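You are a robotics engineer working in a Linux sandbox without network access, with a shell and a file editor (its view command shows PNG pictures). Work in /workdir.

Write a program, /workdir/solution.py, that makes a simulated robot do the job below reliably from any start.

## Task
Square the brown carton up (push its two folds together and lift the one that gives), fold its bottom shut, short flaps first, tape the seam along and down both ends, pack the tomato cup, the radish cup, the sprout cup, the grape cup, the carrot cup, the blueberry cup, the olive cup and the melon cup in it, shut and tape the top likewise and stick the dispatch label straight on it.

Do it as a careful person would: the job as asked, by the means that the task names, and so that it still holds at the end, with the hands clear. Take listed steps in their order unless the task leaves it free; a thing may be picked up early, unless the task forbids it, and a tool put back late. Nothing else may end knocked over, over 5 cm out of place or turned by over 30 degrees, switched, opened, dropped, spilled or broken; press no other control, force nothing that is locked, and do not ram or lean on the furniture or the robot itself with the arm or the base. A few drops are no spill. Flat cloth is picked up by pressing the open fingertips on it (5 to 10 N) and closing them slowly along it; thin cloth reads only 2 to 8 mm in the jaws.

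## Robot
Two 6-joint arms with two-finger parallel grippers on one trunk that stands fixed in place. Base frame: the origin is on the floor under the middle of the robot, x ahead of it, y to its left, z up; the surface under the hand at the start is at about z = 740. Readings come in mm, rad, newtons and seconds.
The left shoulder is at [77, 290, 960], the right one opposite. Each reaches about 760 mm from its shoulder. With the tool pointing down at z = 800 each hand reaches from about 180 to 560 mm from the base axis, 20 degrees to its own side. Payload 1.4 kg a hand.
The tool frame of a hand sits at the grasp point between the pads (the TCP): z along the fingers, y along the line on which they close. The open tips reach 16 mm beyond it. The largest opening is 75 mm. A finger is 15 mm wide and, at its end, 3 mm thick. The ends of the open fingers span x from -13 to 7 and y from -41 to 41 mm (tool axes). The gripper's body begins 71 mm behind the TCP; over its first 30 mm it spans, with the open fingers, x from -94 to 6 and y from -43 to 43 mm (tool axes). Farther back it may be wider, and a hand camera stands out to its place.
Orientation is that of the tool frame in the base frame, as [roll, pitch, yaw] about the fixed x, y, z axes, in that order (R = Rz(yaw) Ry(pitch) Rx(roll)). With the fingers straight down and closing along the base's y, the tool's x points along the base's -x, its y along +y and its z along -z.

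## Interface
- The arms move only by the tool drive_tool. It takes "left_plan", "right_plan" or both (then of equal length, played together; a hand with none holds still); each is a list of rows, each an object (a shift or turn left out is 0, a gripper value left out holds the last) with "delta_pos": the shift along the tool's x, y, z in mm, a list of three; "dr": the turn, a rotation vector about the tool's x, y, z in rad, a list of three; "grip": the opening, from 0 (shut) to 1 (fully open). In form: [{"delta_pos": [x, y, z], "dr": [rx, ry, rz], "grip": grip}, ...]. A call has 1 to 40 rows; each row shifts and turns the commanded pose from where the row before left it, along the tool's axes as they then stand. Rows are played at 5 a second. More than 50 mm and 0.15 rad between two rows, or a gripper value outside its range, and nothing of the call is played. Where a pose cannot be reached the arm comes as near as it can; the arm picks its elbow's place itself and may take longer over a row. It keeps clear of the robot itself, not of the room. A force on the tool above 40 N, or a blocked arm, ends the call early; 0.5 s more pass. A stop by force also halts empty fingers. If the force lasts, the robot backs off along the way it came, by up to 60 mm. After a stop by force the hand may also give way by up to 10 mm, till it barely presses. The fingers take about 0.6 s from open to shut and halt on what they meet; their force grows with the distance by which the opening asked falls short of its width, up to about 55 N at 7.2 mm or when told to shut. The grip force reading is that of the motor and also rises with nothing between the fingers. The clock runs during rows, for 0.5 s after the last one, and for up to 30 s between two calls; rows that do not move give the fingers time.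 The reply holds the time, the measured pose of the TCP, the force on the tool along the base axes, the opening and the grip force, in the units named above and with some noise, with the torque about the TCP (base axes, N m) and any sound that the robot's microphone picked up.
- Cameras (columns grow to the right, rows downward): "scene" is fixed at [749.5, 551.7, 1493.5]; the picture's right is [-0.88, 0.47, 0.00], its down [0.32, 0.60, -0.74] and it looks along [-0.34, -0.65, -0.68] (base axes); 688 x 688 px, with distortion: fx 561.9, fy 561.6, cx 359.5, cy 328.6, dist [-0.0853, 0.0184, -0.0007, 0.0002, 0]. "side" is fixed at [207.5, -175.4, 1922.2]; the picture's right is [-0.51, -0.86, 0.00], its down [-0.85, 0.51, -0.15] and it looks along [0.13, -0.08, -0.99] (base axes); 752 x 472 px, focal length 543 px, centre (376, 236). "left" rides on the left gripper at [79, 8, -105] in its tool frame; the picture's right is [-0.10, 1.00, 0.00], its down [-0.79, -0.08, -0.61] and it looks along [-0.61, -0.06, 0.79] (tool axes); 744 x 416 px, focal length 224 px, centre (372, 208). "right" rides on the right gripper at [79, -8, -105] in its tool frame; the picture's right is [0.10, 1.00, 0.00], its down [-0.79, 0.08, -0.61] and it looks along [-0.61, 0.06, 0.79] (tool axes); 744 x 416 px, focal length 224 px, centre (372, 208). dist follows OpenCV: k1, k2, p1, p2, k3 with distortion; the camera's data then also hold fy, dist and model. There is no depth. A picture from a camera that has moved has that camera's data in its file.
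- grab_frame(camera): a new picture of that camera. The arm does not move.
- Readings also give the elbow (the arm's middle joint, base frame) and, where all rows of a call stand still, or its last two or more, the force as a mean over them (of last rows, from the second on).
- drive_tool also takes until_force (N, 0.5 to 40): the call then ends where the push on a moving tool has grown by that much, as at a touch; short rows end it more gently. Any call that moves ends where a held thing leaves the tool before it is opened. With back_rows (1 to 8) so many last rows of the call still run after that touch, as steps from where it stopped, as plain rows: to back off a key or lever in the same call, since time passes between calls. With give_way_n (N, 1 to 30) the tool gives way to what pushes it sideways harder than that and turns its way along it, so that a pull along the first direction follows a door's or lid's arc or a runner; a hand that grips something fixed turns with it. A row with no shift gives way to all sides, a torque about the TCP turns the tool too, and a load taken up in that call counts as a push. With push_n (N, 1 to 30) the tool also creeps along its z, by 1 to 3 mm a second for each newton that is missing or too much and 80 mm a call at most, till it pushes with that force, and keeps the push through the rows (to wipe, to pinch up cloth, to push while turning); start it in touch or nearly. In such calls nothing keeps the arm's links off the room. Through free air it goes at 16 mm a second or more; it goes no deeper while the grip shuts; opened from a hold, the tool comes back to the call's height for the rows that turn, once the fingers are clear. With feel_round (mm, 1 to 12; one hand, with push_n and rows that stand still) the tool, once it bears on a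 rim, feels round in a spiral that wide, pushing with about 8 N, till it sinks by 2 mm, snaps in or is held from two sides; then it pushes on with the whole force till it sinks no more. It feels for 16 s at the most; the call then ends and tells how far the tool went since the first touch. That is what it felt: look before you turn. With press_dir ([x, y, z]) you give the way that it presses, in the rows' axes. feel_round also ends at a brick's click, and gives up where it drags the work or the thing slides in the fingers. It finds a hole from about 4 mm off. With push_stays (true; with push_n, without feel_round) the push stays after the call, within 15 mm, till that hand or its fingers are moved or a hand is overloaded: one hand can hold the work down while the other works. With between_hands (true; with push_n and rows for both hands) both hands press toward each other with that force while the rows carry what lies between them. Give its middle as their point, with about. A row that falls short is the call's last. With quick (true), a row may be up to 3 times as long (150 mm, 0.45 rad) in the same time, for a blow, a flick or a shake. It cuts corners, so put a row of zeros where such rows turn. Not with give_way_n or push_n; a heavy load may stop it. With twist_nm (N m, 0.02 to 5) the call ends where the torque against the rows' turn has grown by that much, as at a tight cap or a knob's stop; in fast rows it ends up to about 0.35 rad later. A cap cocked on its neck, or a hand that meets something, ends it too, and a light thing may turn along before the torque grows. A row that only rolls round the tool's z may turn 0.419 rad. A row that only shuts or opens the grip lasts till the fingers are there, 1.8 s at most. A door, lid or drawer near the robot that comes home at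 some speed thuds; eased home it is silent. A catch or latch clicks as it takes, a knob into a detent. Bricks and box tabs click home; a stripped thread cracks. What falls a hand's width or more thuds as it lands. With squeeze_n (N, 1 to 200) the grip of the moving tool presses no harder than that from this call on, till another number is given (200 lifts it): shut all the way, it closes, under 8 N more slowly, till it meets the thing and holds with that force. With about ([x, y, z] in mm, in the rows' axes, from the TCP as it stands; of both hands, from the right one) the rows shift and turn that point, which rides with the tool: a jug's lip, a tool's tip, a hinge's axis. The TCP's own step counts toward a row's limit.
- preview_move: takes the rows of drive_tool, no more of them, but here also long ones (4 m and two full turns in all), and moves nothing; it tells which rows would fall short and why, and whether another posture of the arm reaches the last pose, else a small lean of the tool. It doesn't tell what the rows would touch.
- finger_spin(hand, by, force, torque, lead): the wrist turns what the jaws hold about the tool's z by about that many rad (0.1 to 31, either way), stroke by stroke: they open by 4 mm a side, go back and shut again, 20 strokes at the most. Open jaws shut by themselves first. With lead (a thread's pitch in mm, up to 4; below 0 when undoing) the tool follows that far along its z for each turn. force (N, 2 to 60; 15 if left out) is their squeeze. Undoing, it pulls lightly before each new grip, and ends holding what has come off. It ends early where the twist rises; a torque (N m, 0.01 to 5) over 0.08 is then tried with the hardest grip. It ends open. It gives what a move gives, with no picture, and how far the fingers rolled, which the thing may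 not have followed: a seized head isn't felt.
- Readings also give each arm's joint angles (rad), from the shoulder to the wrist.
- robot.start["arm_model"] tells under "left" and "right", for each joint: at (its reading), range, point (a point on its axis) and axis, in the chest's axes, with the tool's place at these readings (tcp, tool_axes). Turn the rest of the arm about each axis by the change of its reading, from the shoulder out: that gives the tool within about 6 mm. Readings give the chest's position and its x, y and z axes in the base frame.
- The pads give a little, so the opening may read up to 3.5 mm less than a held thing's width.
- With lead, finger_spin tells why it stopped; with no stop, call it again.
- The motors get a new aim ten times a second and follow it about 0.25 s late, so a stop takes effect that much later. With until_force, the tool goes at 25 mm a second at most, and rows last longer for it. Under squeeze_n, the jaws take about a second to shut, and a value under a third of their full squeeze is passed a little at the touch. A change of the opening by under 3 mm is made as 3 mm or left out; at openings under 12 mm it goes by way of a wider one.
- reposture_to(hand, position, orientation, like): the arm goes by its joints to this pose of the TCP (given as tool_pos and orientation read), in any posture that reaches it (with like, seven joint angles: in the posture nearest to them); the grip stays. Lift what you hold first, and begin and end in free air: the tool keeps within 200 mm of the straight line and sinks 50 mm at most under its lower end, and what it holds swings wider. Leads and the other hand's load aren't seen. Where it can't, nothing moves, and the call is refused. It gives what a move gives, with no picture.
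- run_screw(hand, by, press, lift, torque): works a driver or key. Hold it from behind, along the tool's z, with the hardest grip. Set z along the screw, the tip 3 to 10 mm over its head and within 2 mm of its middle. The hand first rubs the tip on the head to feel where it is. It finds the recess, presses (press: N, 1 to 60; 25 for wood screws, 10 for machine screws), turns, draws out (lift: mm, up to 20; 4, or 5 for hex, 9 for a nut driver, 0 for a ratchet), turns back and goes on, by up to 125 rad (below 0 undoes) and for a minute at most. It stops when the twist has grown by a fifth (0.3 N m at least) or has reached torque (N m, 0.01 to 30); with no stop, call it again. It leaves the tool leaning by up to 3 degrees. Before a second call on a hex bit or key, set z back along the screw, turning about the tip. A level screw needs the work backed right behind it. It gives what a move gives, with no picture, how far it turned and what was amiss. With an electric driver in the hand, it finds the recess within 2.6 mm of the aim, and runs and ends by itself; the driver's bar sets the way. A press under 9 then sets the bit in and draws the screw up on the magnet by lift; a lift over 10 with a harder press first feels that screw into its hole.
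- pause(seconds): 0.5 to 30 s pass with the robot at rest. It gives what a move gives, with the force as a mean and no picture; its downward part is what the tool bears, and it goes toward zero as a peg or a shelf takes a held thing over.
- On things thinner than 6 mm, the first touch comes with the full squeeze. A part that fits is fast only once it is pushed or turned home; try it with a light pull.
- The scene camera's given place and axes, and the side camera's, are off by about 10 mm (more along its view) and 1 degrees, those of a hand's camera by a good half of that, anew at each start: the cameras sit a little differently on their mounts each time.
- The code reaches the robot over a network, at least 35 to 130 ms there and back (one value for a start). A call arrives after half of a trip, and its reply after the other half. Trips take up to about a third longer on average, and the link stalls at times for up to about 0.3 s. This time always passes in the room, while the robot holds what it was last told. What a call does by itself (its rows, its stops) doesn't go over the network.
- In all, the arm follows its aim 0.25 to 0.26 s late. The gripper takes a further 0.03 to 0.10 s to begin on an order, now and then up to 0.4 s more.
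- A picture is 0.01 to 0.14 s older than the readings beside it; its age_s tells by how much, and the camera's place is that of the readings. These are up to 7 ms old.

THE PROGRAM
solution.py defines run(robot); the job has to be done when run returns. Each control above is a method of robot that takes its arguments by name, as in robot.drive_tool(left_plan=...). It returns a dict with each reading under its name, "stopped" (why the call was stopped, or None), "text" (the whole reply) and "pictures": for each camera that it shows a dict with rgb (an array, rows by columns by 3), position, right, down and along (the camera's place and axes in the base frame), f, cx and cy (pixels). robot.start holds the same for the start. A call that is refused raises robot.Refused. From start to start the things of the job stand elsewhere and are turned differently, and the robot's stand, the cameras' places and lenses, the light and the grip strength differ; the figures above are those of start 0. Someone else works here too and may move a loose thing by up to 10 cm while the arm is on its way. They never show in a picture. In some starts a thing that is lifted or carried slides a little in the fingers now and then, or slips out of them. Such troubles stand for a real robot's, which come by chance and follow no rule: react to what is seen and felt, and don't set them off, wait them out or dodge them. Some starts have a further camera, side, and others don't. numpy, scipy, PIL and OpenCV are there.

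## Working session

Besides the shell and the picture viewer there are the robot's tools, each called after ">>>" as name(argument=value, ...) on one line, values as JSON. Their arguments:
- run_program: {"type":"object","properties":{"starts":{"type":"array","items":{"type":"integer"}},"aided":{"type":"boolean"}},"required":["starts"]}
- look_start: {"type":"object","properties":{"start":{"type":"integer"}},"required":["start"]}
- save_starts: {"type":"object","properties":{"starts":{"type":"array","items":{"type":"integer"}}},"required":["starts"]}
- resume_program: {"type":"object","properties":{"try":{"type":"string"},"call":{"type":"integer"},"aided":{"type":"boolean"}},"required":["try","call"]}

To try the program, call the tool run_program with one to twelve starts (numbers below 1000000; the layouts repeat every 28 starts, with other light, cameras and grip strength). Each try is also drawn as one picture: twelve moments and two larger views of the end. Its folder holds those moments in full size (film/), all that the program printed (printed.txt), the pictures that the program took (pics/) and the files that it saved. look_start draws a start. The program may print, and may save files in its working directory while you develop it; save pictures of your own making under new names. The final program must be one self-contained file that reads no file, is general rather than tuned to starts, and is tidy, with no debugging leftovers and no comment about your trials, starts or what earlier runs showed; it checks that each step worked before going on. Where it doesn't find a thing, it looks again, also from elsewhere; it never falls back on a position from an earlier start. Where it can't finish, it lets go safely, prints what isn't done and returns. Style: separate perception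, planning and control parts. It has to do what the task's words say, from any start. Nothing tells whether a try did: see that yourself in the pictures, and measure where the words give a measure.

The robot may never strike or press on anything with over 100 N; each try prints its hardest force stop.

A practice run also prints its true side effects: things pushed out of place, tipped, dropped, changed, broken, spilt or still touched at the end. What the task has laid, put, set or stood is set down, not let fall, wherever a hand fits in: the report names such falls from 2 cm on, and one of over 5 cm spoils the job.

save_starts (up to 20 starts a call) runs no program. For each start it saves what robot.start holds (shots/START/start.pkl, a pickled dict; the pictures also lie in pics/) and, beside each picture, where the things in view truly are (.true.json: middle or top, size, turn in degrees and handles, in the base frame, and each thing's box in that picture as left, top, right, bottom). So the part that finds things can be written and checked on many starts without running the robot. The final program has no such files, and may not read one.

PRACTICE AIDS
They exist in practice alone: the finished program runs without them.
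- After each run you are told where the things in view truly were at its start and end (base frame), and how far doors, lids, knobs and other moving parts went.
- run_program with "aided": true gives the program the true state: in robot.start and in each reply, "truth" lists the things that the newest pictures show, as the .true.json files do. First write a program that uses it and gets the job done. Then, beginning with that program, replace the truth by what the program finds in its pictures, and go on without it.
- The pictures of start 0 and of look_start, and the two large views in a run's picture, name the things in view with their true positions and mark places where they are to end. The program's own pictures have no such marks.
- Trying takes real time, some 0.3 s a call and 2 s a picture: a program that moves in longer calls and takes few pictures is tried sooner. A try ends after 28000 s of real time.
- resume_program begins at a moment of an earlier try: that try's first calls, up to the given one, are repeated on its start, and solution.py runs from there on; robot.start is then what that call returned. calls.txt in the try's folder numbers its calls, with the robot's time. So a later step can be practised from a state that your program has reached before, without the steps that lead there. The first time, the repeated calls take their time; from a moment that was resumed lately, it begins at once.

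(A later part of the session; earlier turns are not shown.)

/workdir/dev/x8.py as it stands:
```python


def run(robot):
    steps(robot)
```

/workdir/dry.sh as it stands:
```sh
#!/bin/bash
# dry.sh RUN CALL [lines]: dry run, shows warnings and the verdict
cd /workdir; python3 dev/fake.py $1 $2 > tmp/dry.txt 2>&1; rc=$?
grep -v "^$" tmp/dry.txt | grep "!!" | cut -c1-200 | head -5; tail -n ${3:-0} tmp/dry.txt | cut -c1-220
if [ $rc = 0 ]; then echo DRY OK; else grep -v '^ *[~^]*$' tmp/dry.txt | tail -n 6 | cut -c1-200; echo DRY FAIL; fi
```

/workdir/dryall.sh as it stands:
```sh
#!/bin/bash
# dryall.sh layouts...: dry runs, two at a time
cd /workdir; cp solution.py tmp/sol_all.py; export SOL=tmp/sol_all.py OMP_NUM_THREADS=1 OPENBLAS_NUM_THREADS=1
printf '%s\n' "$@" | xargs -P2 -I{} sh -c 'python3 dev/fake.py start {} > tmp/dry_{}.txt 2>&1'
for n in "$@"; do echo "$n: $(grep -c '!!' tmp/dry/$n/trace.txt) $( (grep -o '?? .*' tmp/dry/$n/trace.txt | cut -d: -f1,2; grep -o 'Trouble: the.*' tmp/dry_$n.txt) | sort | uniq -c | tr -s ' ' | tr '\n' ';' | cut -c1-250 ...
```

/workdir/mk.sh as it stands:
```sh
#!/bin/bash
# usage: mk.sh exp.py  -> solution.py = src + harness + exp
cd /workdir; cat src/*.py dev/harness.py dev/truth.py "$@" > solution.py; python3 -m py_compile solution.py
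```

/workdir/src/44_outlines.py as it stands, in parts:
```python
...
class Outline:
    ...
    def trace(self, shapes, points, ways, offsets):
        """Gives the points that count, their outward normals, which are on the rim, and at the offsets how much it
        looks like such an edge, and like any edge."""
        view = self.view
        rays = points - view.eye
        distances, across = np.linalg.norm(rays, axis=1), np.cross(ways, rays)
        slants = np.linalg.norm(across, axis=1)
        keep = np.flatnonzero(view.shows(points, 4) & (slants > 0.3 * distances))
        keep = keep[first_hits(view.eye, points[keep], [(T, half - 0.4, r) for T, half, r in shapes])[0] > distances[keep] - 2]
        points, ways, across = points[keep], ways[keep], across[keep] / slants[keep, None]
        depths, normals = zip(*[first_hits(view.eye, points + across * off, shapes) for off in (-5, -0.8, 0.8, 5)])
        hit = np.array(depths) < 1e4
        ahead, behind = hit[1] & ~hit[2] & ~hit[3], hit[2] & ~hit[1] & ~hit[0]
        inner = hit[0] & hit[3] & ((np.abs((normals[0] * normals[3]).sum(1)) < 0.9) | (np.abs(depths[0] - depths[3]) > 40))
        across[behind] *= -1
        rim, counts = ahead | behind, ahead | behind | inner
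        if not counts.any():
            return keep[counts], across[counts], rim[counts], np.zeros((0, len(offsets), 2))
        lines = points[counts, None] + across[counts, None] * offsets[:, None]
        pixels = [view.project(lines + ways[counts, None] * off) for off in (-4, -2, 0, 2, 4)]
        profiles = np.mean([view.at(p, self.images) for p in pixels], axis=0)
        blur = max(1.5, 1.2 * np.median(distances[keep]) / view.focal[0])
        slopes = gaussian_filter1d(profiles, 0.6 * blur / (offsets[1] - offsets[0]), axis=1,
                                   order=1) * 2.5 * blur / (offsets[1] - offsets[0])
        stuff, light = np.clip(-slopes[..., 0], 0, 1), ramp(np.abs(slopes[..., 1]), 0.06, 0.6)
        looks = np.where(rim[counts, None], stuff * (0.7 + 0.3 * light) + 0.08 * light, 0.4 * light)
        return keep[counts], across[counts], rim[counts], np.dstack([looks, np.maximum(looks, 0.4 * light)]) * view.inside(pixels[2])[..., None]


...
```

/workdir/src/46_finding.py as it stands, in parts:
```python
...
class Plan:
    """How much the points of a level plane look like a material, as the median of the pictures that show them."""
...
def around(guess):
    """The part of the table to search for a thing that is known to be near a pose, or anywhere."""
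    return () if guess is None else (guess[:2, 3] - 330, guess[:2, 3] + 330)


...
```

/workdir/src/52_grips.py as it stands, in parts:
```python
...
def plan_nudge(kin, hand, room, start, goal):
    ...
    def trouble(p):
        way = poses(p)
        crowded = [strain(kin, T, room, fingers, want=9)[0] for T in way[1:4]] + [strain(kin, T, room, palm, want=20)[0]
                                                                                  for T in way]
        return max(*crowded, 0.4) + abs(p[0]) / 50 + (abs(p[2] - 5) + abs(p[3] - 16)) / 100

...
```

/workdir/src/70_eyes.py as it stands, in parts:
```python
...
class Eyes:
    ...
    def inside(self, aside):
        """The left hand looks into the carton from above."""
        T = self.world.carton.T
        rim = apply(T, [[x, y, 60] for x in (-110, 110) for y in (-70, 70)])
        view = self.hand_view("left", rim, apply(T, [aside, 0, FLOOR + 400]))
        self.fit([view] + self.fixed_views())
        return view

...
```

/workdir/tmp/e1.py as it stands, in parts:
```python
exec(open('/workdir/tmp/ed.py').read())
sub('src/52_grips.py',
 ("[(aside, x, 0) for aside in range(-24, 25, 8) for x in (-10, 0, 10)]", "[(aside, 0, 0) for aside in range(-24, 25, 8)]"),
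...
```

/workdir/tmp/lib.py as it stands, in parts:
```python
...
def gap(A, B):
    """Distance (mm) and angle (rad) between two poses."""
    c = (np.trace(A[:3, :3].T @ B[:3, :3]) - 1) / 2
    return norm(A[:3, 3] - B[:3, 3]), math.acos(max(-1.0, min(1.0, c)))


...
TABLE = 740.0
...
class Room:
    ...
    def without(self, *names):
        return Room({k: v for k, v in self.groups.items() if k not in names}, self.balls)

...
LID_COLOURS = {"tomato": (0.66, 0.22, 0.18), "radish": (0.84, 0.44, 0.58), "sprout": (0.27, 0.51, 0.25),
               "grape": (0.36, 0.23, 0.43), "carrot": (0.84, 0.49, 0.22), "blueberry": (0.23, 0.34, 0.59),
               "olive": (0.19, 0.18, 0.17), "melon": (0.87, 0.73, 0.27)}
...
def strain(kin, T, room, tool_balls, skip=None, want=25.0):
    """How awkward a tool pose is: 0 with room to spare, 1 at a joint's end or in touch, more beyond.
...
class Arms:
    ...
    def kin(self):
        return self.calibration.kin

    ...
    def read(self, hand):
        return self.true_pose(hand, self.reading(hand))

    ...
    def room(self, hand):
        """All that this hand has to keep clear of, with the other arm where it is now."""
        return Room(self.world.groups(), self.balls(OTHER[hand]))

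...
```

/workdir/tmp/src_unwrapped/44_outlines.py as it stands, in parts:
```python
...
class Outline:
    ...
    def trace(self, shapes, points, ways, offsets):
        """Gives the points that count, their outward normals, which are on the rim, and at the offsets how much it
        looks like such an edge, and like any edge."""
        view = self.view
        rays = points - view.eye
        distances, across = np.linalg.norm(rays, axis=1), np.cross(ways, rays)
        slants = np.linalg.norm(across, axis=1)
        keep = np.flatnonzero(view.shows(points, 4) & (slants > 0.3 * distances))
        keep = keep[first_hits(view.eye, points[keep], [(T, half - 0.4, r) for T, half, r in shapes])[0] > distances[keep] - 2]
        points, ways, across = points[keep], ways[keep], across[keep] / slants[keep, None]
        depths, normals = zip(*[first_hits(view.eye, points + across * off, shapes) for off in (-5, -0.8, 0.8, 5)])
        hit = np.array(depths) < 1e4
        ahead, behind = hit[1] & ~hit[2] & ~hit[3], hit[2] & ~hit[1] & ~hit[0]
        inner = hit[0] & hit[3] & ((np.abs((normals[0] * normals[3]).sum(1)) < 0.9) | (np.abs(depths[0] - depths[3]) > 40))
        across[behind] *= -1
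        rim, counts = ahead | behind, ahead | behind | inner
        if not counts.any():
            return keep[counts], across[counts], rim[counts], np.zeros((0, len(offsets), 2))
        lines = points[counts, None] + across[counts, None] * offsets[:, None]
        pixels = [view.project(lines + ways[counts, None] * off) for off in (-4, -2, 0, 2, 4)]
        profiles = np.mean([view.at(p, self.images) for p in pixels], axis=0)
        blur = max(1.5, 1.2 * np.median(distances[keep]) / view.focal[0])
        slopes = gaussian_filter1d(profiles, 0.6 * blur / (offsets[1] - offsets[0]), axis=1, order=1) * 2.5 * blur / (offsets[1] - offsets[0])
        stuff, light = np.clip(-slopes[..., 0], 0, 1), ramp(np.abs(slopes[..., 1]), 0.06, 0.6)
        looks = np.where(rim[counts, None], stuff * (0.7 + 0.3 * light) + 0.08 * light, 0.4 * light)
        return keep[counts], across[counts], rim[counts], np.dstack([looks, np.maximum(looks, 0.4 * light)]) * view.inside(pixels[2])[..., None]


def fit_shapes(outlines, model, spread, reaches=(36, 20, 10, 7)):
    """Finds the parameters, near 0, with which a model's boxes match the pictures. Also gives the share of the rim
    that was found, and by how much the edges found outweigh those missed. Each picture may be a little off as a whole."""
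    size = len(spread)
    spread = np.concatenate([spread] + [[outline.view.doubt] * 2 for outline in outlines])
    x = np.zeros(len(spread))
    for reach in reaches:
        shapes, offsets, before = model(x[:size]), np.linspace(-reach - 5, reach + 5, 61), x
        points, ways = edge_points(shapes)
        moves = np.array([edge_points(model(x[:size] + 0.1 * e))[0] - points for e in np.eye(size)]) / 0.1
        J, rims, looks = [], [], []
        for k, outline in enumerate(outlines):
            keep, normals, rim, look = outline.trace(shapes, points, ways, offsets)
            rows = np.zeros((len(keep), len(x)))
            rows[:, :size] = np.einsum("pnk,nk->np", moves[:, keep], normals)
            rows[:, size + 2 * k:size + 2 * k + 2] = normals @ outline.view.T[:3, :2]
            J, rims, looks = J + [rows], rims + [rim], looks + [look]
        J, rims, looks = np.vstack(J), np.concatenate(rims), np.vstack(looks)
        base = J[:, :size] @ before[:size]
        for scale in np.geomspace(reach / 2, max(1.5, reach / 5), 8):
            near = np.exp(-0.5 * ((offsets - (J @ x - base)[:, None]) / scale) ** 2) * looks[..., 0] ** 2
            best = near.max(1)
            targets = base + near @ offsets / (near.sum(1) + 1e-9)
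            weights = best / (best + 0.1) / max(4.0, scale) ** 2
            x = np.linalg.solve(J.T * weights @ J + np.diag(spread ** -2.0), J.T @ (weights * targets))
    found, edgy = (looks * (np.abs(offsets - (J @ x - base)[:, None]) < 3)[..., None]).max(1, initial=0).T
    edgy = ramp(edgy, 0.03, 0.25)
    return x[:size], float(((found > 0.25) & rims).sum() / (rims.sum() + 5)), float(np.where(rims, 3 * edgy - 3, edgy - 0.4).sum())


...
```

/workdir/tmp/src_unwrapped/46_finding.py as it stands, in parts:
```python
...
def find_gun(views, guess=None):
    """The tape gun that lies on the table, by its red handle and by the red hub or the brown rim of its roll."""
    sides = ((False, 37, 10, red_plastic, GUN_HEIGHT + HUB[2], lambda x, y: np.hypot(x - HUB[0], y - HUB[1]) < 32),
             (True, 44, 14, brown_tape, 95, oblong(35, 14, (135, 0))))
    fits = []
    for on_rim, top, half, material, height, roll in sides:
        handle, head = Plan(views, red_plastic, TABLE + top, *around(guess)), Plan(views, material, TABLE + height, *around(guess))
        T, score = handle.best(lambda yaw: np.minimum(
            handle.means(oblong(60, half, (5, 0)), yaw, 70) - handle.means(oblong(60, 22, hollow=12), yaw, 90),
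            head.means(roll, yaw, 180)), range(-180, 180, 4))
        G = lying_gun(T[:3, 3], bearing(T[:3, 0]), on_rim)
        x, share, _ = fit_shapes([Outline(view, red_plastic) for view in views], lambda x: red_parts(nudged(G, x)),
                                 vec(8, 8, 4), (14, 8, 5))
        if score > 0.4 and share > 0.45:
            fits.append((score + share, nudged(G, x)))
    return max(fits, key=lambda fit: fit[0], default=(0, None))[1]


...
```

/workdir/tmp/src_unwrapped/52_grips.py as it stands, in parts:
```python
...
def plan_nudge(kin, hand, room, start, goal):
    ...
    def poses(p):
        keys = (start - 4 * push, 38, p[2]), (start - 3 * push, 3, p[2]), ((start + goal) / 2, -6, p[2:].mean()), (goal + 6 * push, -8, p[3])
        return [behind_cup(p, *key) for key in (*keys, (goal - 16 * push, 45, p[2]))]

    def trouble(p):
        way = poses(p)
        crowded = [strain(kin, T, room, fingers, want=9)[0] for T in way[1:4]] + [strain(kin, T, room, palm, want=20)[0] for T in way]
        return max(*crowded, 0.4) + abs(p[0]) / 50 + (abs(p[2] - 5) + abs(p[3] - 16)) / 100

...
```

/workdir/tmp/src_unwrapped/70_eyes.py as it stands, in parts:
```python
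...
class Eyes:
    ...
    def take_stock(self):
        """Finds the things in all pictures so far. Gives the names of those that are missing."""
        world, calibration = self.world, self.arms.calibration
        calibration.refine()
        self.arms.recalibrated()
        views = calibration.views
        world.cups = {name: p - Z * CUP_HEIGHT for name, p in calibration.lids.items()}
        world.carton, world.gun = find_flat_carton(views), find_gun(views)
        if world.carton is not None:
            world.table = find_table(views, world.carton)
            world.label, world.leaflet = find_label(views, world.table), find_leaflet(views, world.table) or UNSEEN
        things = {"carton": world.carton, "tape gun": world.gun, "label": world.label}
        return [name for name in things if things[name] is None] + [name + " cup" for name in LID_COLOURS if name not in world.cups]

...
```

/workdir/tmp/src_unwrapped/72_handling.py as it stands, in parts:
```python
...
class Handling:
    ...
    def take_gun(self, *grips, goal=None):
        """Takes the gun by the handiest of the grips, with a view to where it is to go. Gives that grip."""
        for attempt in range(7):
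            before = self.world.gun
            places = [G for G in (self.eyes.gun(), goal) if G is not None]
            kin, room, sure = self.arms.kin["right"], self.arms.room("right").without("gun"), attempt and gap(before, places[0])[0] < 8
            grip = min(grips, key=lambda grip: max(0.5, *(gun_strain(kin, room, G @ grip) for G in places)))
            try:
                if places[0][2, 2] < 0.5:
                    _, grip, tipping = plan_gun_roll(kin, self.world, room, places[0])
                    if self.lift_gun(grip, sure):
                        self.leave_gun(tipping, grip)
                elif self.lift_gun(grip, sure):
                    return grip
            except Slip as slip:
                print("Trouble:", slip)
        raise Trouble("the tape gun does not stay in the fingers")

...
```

```bash
cd /workdir; cat > tmp/fix.py <<'E'
import re
def rs(path, pattern, new):
    s=open(path).read()
    pat=r'\s+'.join(re.escape(w) for w in pattern.split())
    m=re.findall(pat,s); assert len(m)==1,(path,pattern,len(m))
    open(path,'w').write(re.sub(pat,lambda _:new,s))
rs('src/44_outlines.py',"slopes = gaussian_filter1d(profiles, 0.6 * blur / (offsets[1] - offsets[0]), axis=1, order=1) * 2.5 * blur / (offsets[1] - offsets[0])",
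 "spread = blur / (offsets[1] - offsets[0])\n        slopes = gaussian_filter1d(profiles, 0.6 * spread, axis=1, order=1) * 2.5 * spread")
rs('src/44_outlines.py',"return x[:size], float(((found > 0.25) & rims).sum() / (rims.sum() + 5)), float(np.where(rims, 3 * edgy - 3, edgy - 0.4).sum())",
 "share = ((found > 0.25) & rims).sum() / (rims.sum() + 5)\n    return x[:size], float(share), float(np.where(rims, 3 * edgy - 3, edgy - 0.4).sum())")
rs('src/44_outlines.py',"return keep[counts], across[counts], rim[counts], np.dstack([looks, np.maximum(looks, 0.4 * light)]) * view.inside(pixels[2])[..., None]",
 "scores = np.dstack([looks, np.maximum(looks, 0.4 * light)]) * view.inside(pixels[2])[..., None]\n        return keep[counts], across[counts], rim[counts], scores")
rs('src/46_finding.py',"handle, head = Plan(views, red_plastic, TABLE + top, *around(guess)), Plan(views, material, TABLE + height, *around(guess))",
 "handle = Plan(views, red_plastic, TABLE + top, *around(guess))\n        head = Plan(views, material, TABLE + height, *around(guess))")
rs('src/52_grips.py',"keys = (start - 4 * push, 38, p[2]), (start - 3 * push, 3, p[2]), ((start + goal) / 2, -6, p[2:].mean()), (goal + 6 * push, -8, p[3])",
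 "keys = ((start - 4 * push, 38, p[2]), (start - 3 * push, 3, p[2]),\n                ((start + goal) / 2, -6, p[2:].mean()), (goal + 6 * push, -8, p[3]))")
rs('src/52_grips.py',"crowded = [strain(kin, T, room, fingers, want=9)[0] for T in way[1:4]] + [strain(kin, T, room, palm, want=20)[0] for T in way]",
 "crowded = [strain(kin, T, room, fingers, want=9)[0] for T in way[1:4]]\n        crowded += [strain(kin, T, room, palm, want=20)[0] for T in way]")
rs('src/70_eyes.py','return [name for name in things if things[name] is None] + [name + " cup" for name in LID_COLOURS if name not in world.cups]',
 'cups = [name + " cup" for name in LID_COLOURS if name not in world.cups]\n        return [name for name in things if things[name] is None] + cups')
rs('src/72_handling.py','kin, room, sure = self.arms.kin["right"], self.arms.room("right").without("gun"), attempt and gap(before, places[0])[0] < 8',
 'kin, room = self.arms.kin["right"], self.arms.room("right").without("gun")\n            sure = attempt and gap(before, places[0])[0] < 8')
E
python3 tmp/fix.py; sed -n 80,94p src/44_outlines.py; sed -n 119,125p src/44_outlines.py; sed -n 64,70p src/46_finding.py; sed -n 155,168p src/52_grips.py; grep -n "sure = attempt" -B3 -A3 src/72_handling.py; cat src/*.py > tmp/lib.py; python3 -m pyflakes tmp/lib.py 2>&1 | head
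```

```text
        rim, counts = ahead | behind, ahead | behind | inner
        if not counts.any():
            return keep[counts], across[counts], rim[counts], np.zeros((0, len(offsets), 2))
        lines = points[counts, None] + across[counts, None] * offsets[:, None]
        pixels = [view.project(lines + ways[counts, None] * off) for off in (-4, -2, 0, 2, 4)]
        profiles = np.mean([view.at(p, self.images) for p in pixels], axis=0)
        blur = max(1.5, 1.2 * np.median(distances[keep]) / view.focal[0])
        spread = blur / (offsets[1] - offsets[0])
        slopes = gaussian_filter1d(profiles, 0.6 * spread, axis=1, order=1) * 2.5 * spread
        stuff, light = np.clip(-slopes[..., 0], 0, 1), ramp(np.abs(slopes[..., 1]), 0.06, 0.6)
        looks = np.where(rim[counts, None], stuff * (0.7 + 0.3 * light) + 0.08 * light, 0.4 * light)
        scores = np.dstack([looks, np.maximum(looks, 0.4 * light)]) * view.inside(pixels[2])[..., None]
        return keep[counts], across[counts], rim[counts], scores


            x = np.linalg.solve(J.T * weights @ J + np.diag(spread ** -2.0), J.T @ (weights * targets))
    found, edgy = (looks * (np.abs(offsets - (J @ x - base)[:, None]) < 3)[..., None]).max(1, initial=0).T
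    edgy = ramp(edgy, 0.03, 0.25)
    share = ((found > 0.25) & rims).sum() / (rims.sum() + 5)
    return x[:size], float(share), float(np.where(rims, 3 * edgy - 3, edgy - 0.4).sum())


             (True, 44, 14, brown_tape, 95, oblong(35, 14, (135, 0))))
    fits = []
    for on_rim, top, half, material, height, roll in sides:
        handle = Plan(views, red_plastic, TABLE + top, *around(guess))
        head = Plan(views, material, TABLE + height, *around(guess))
        T, score = handle.best(lambda yaw: np.minimum(
            handle.means(oblong(60, half, (5, 0)), yaw, 70) - handle.means(oblong(60, 22, hollow=12), yaw, 90),
        return tool_at(foot - push * CUP_RADIUS + Z * (LID_SKIRT + up), R, vec(-12, 8 * np.sign(R[:, 1] @ push), 2))

    def poses(p):
        keys = ((start - 4 * push, 38, p[2]), (start - 3 * push, 3, p[2]),
                ((start + goal) / 2, -6, p[2:].mean()), (goal + 6 * push, -8, p[3]))
        return [behind_cup(p, *key) for key in (*keys, (goal - 16 * push, 45, p[2]))]

    def trouble(p):
        way = poses(p)
        crowded = [strain(kin, T, room, fingers, want=9)[0] for T in way[1:4]]
        crowded += [strain(kin, T, room, palm, want=20)[0] for T in way]
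        return max(*crowded, 0.4) + abs(p[0]) / 50 + (abs(p[2] - 5) + abs(p[3] - 16)) / 100

    return poses(minimise(trouble, [(0, lean, 4, roll) for lean in (5, 40) for roll in (6, 14)], (3, 4, 2, 3), rounds=12)[0])
218-            before = self.world.gun
219-            places = [G for G in (self.eyes.gun(), goal) if G is not None]
220-            kin, room = self.arms.kin["right"], self.arms.room("right").without("gun")
221:            sure = attempt and gap(before, places[0])[0] < 8
222-            grip = min(grips, key=lambda grip: max(0.5, *(gun_strain(kin, room, G @ grip) for G in places)))
223-            try:
224-                if places[0][2, 2] < 0.5:
python3.13: No module named pyflakes
```

```bash
cd /workdir; ./mk.sh dev/x8.py; time ./dryall.sh 0 5 11 2>&1 | tail -12
```

```text
0: 0   t=1467
5: 0   t=1408
11: 1   t=1421
real	1m54.363s
user	2m51.851s
sys	0m1.427s
```

```bash
cd /workdir; cat dryall.sh; ./dry.sh 11 2>&1 | tail -5; ls tmp/*dry* 2>/dev/null | head
```

```text
#!/bin/bash
# dryall.sh layouts...: dry runs, two at a time
cd /workdir; cp solution.py tmp/sol_all.py; export SOL=tmp/sol_all.py OMP_NUM_THREADS=1 OPENBLAS_NUM_THREADS=1
printf '%s\n' "$@" | xargs -P2 -I{} sh -c 'python3 dev/fake.py start {} > tmp/dry_{}.txt 2>&1'
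for n in "$@"; do echo "$n: $(grep -c '!!' tmp/dry/$n/trace.txt) $( (grep -o '?? .*' tmp/dry/$n/trace.txt | cut -d: -f1,2; grep -o 'Trouble: the.*' tmp/dry_$n.txt) | sort | uniq -c | tr -s ' ' | tr '\n' ';' | cut -c1-250) $(grep -o 'FAILED.*' tmp/dry_$n.txt | cut -c1-120) $(tail -1 tmp/dry_$n.txt | grep -o 't=.*\|^[A-Za-z]*Error.*')"; done
Traceback (most recent call last):
  File "/workdir/dev/fake.py", line 46, in <module>
    robot=make(*sys.argv[1:3]); d='tmp/dry/'+sys.argv[2]; os.makedirs(d,exist_ok=True); os.chdir(d)
TypeError: make() missing 1 required positional argument: 'b'
DRY FAIL
tmp/dry.txt
tmp/dry0.txt
tmp/dry3.txt
tmp/dry_0.txt
tmp/dry_1.txt
tmp/dry_10.txt
tmp/dry_11.txt
tmp/dry_12.txt
tmp/dry_13.txt
tmp/dry_14.txt
```

```bash
cd /workdir; grep '!!' tmp/dry/11/trace.txt | cut -c1-200; cat src/*.py > solution.py; python3 -c "
import ast;s=open('solution.py').read();ast.parse(s);print(len(s.split('\n')),'lines');import re;print([l for l in s.split('\n') if 'open(' in l or 'truth' in l or 'print(' in l])"; cp solution.py tmp/final_v1.py; md5sum solution.py
```

```text
487 821.4 lift_cup:2591    L[563 383 876] e[0 0 0] a0 F[0 0 0] o51.0 !! left margin 0.02 q=[-0.16, 1.16, 0.41, 1.37, 1.57, 0.0] | heard: rip
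3427 lines
['                print("Trouble:", slip)', '                print("Trouble:", trouble)', '        print("Stopped: %s. Not done: %s." % (trouble, ", ".join(name for name, _ in steps)))']
9968aa6409b49840b56c66411a27e803  solution.py
```

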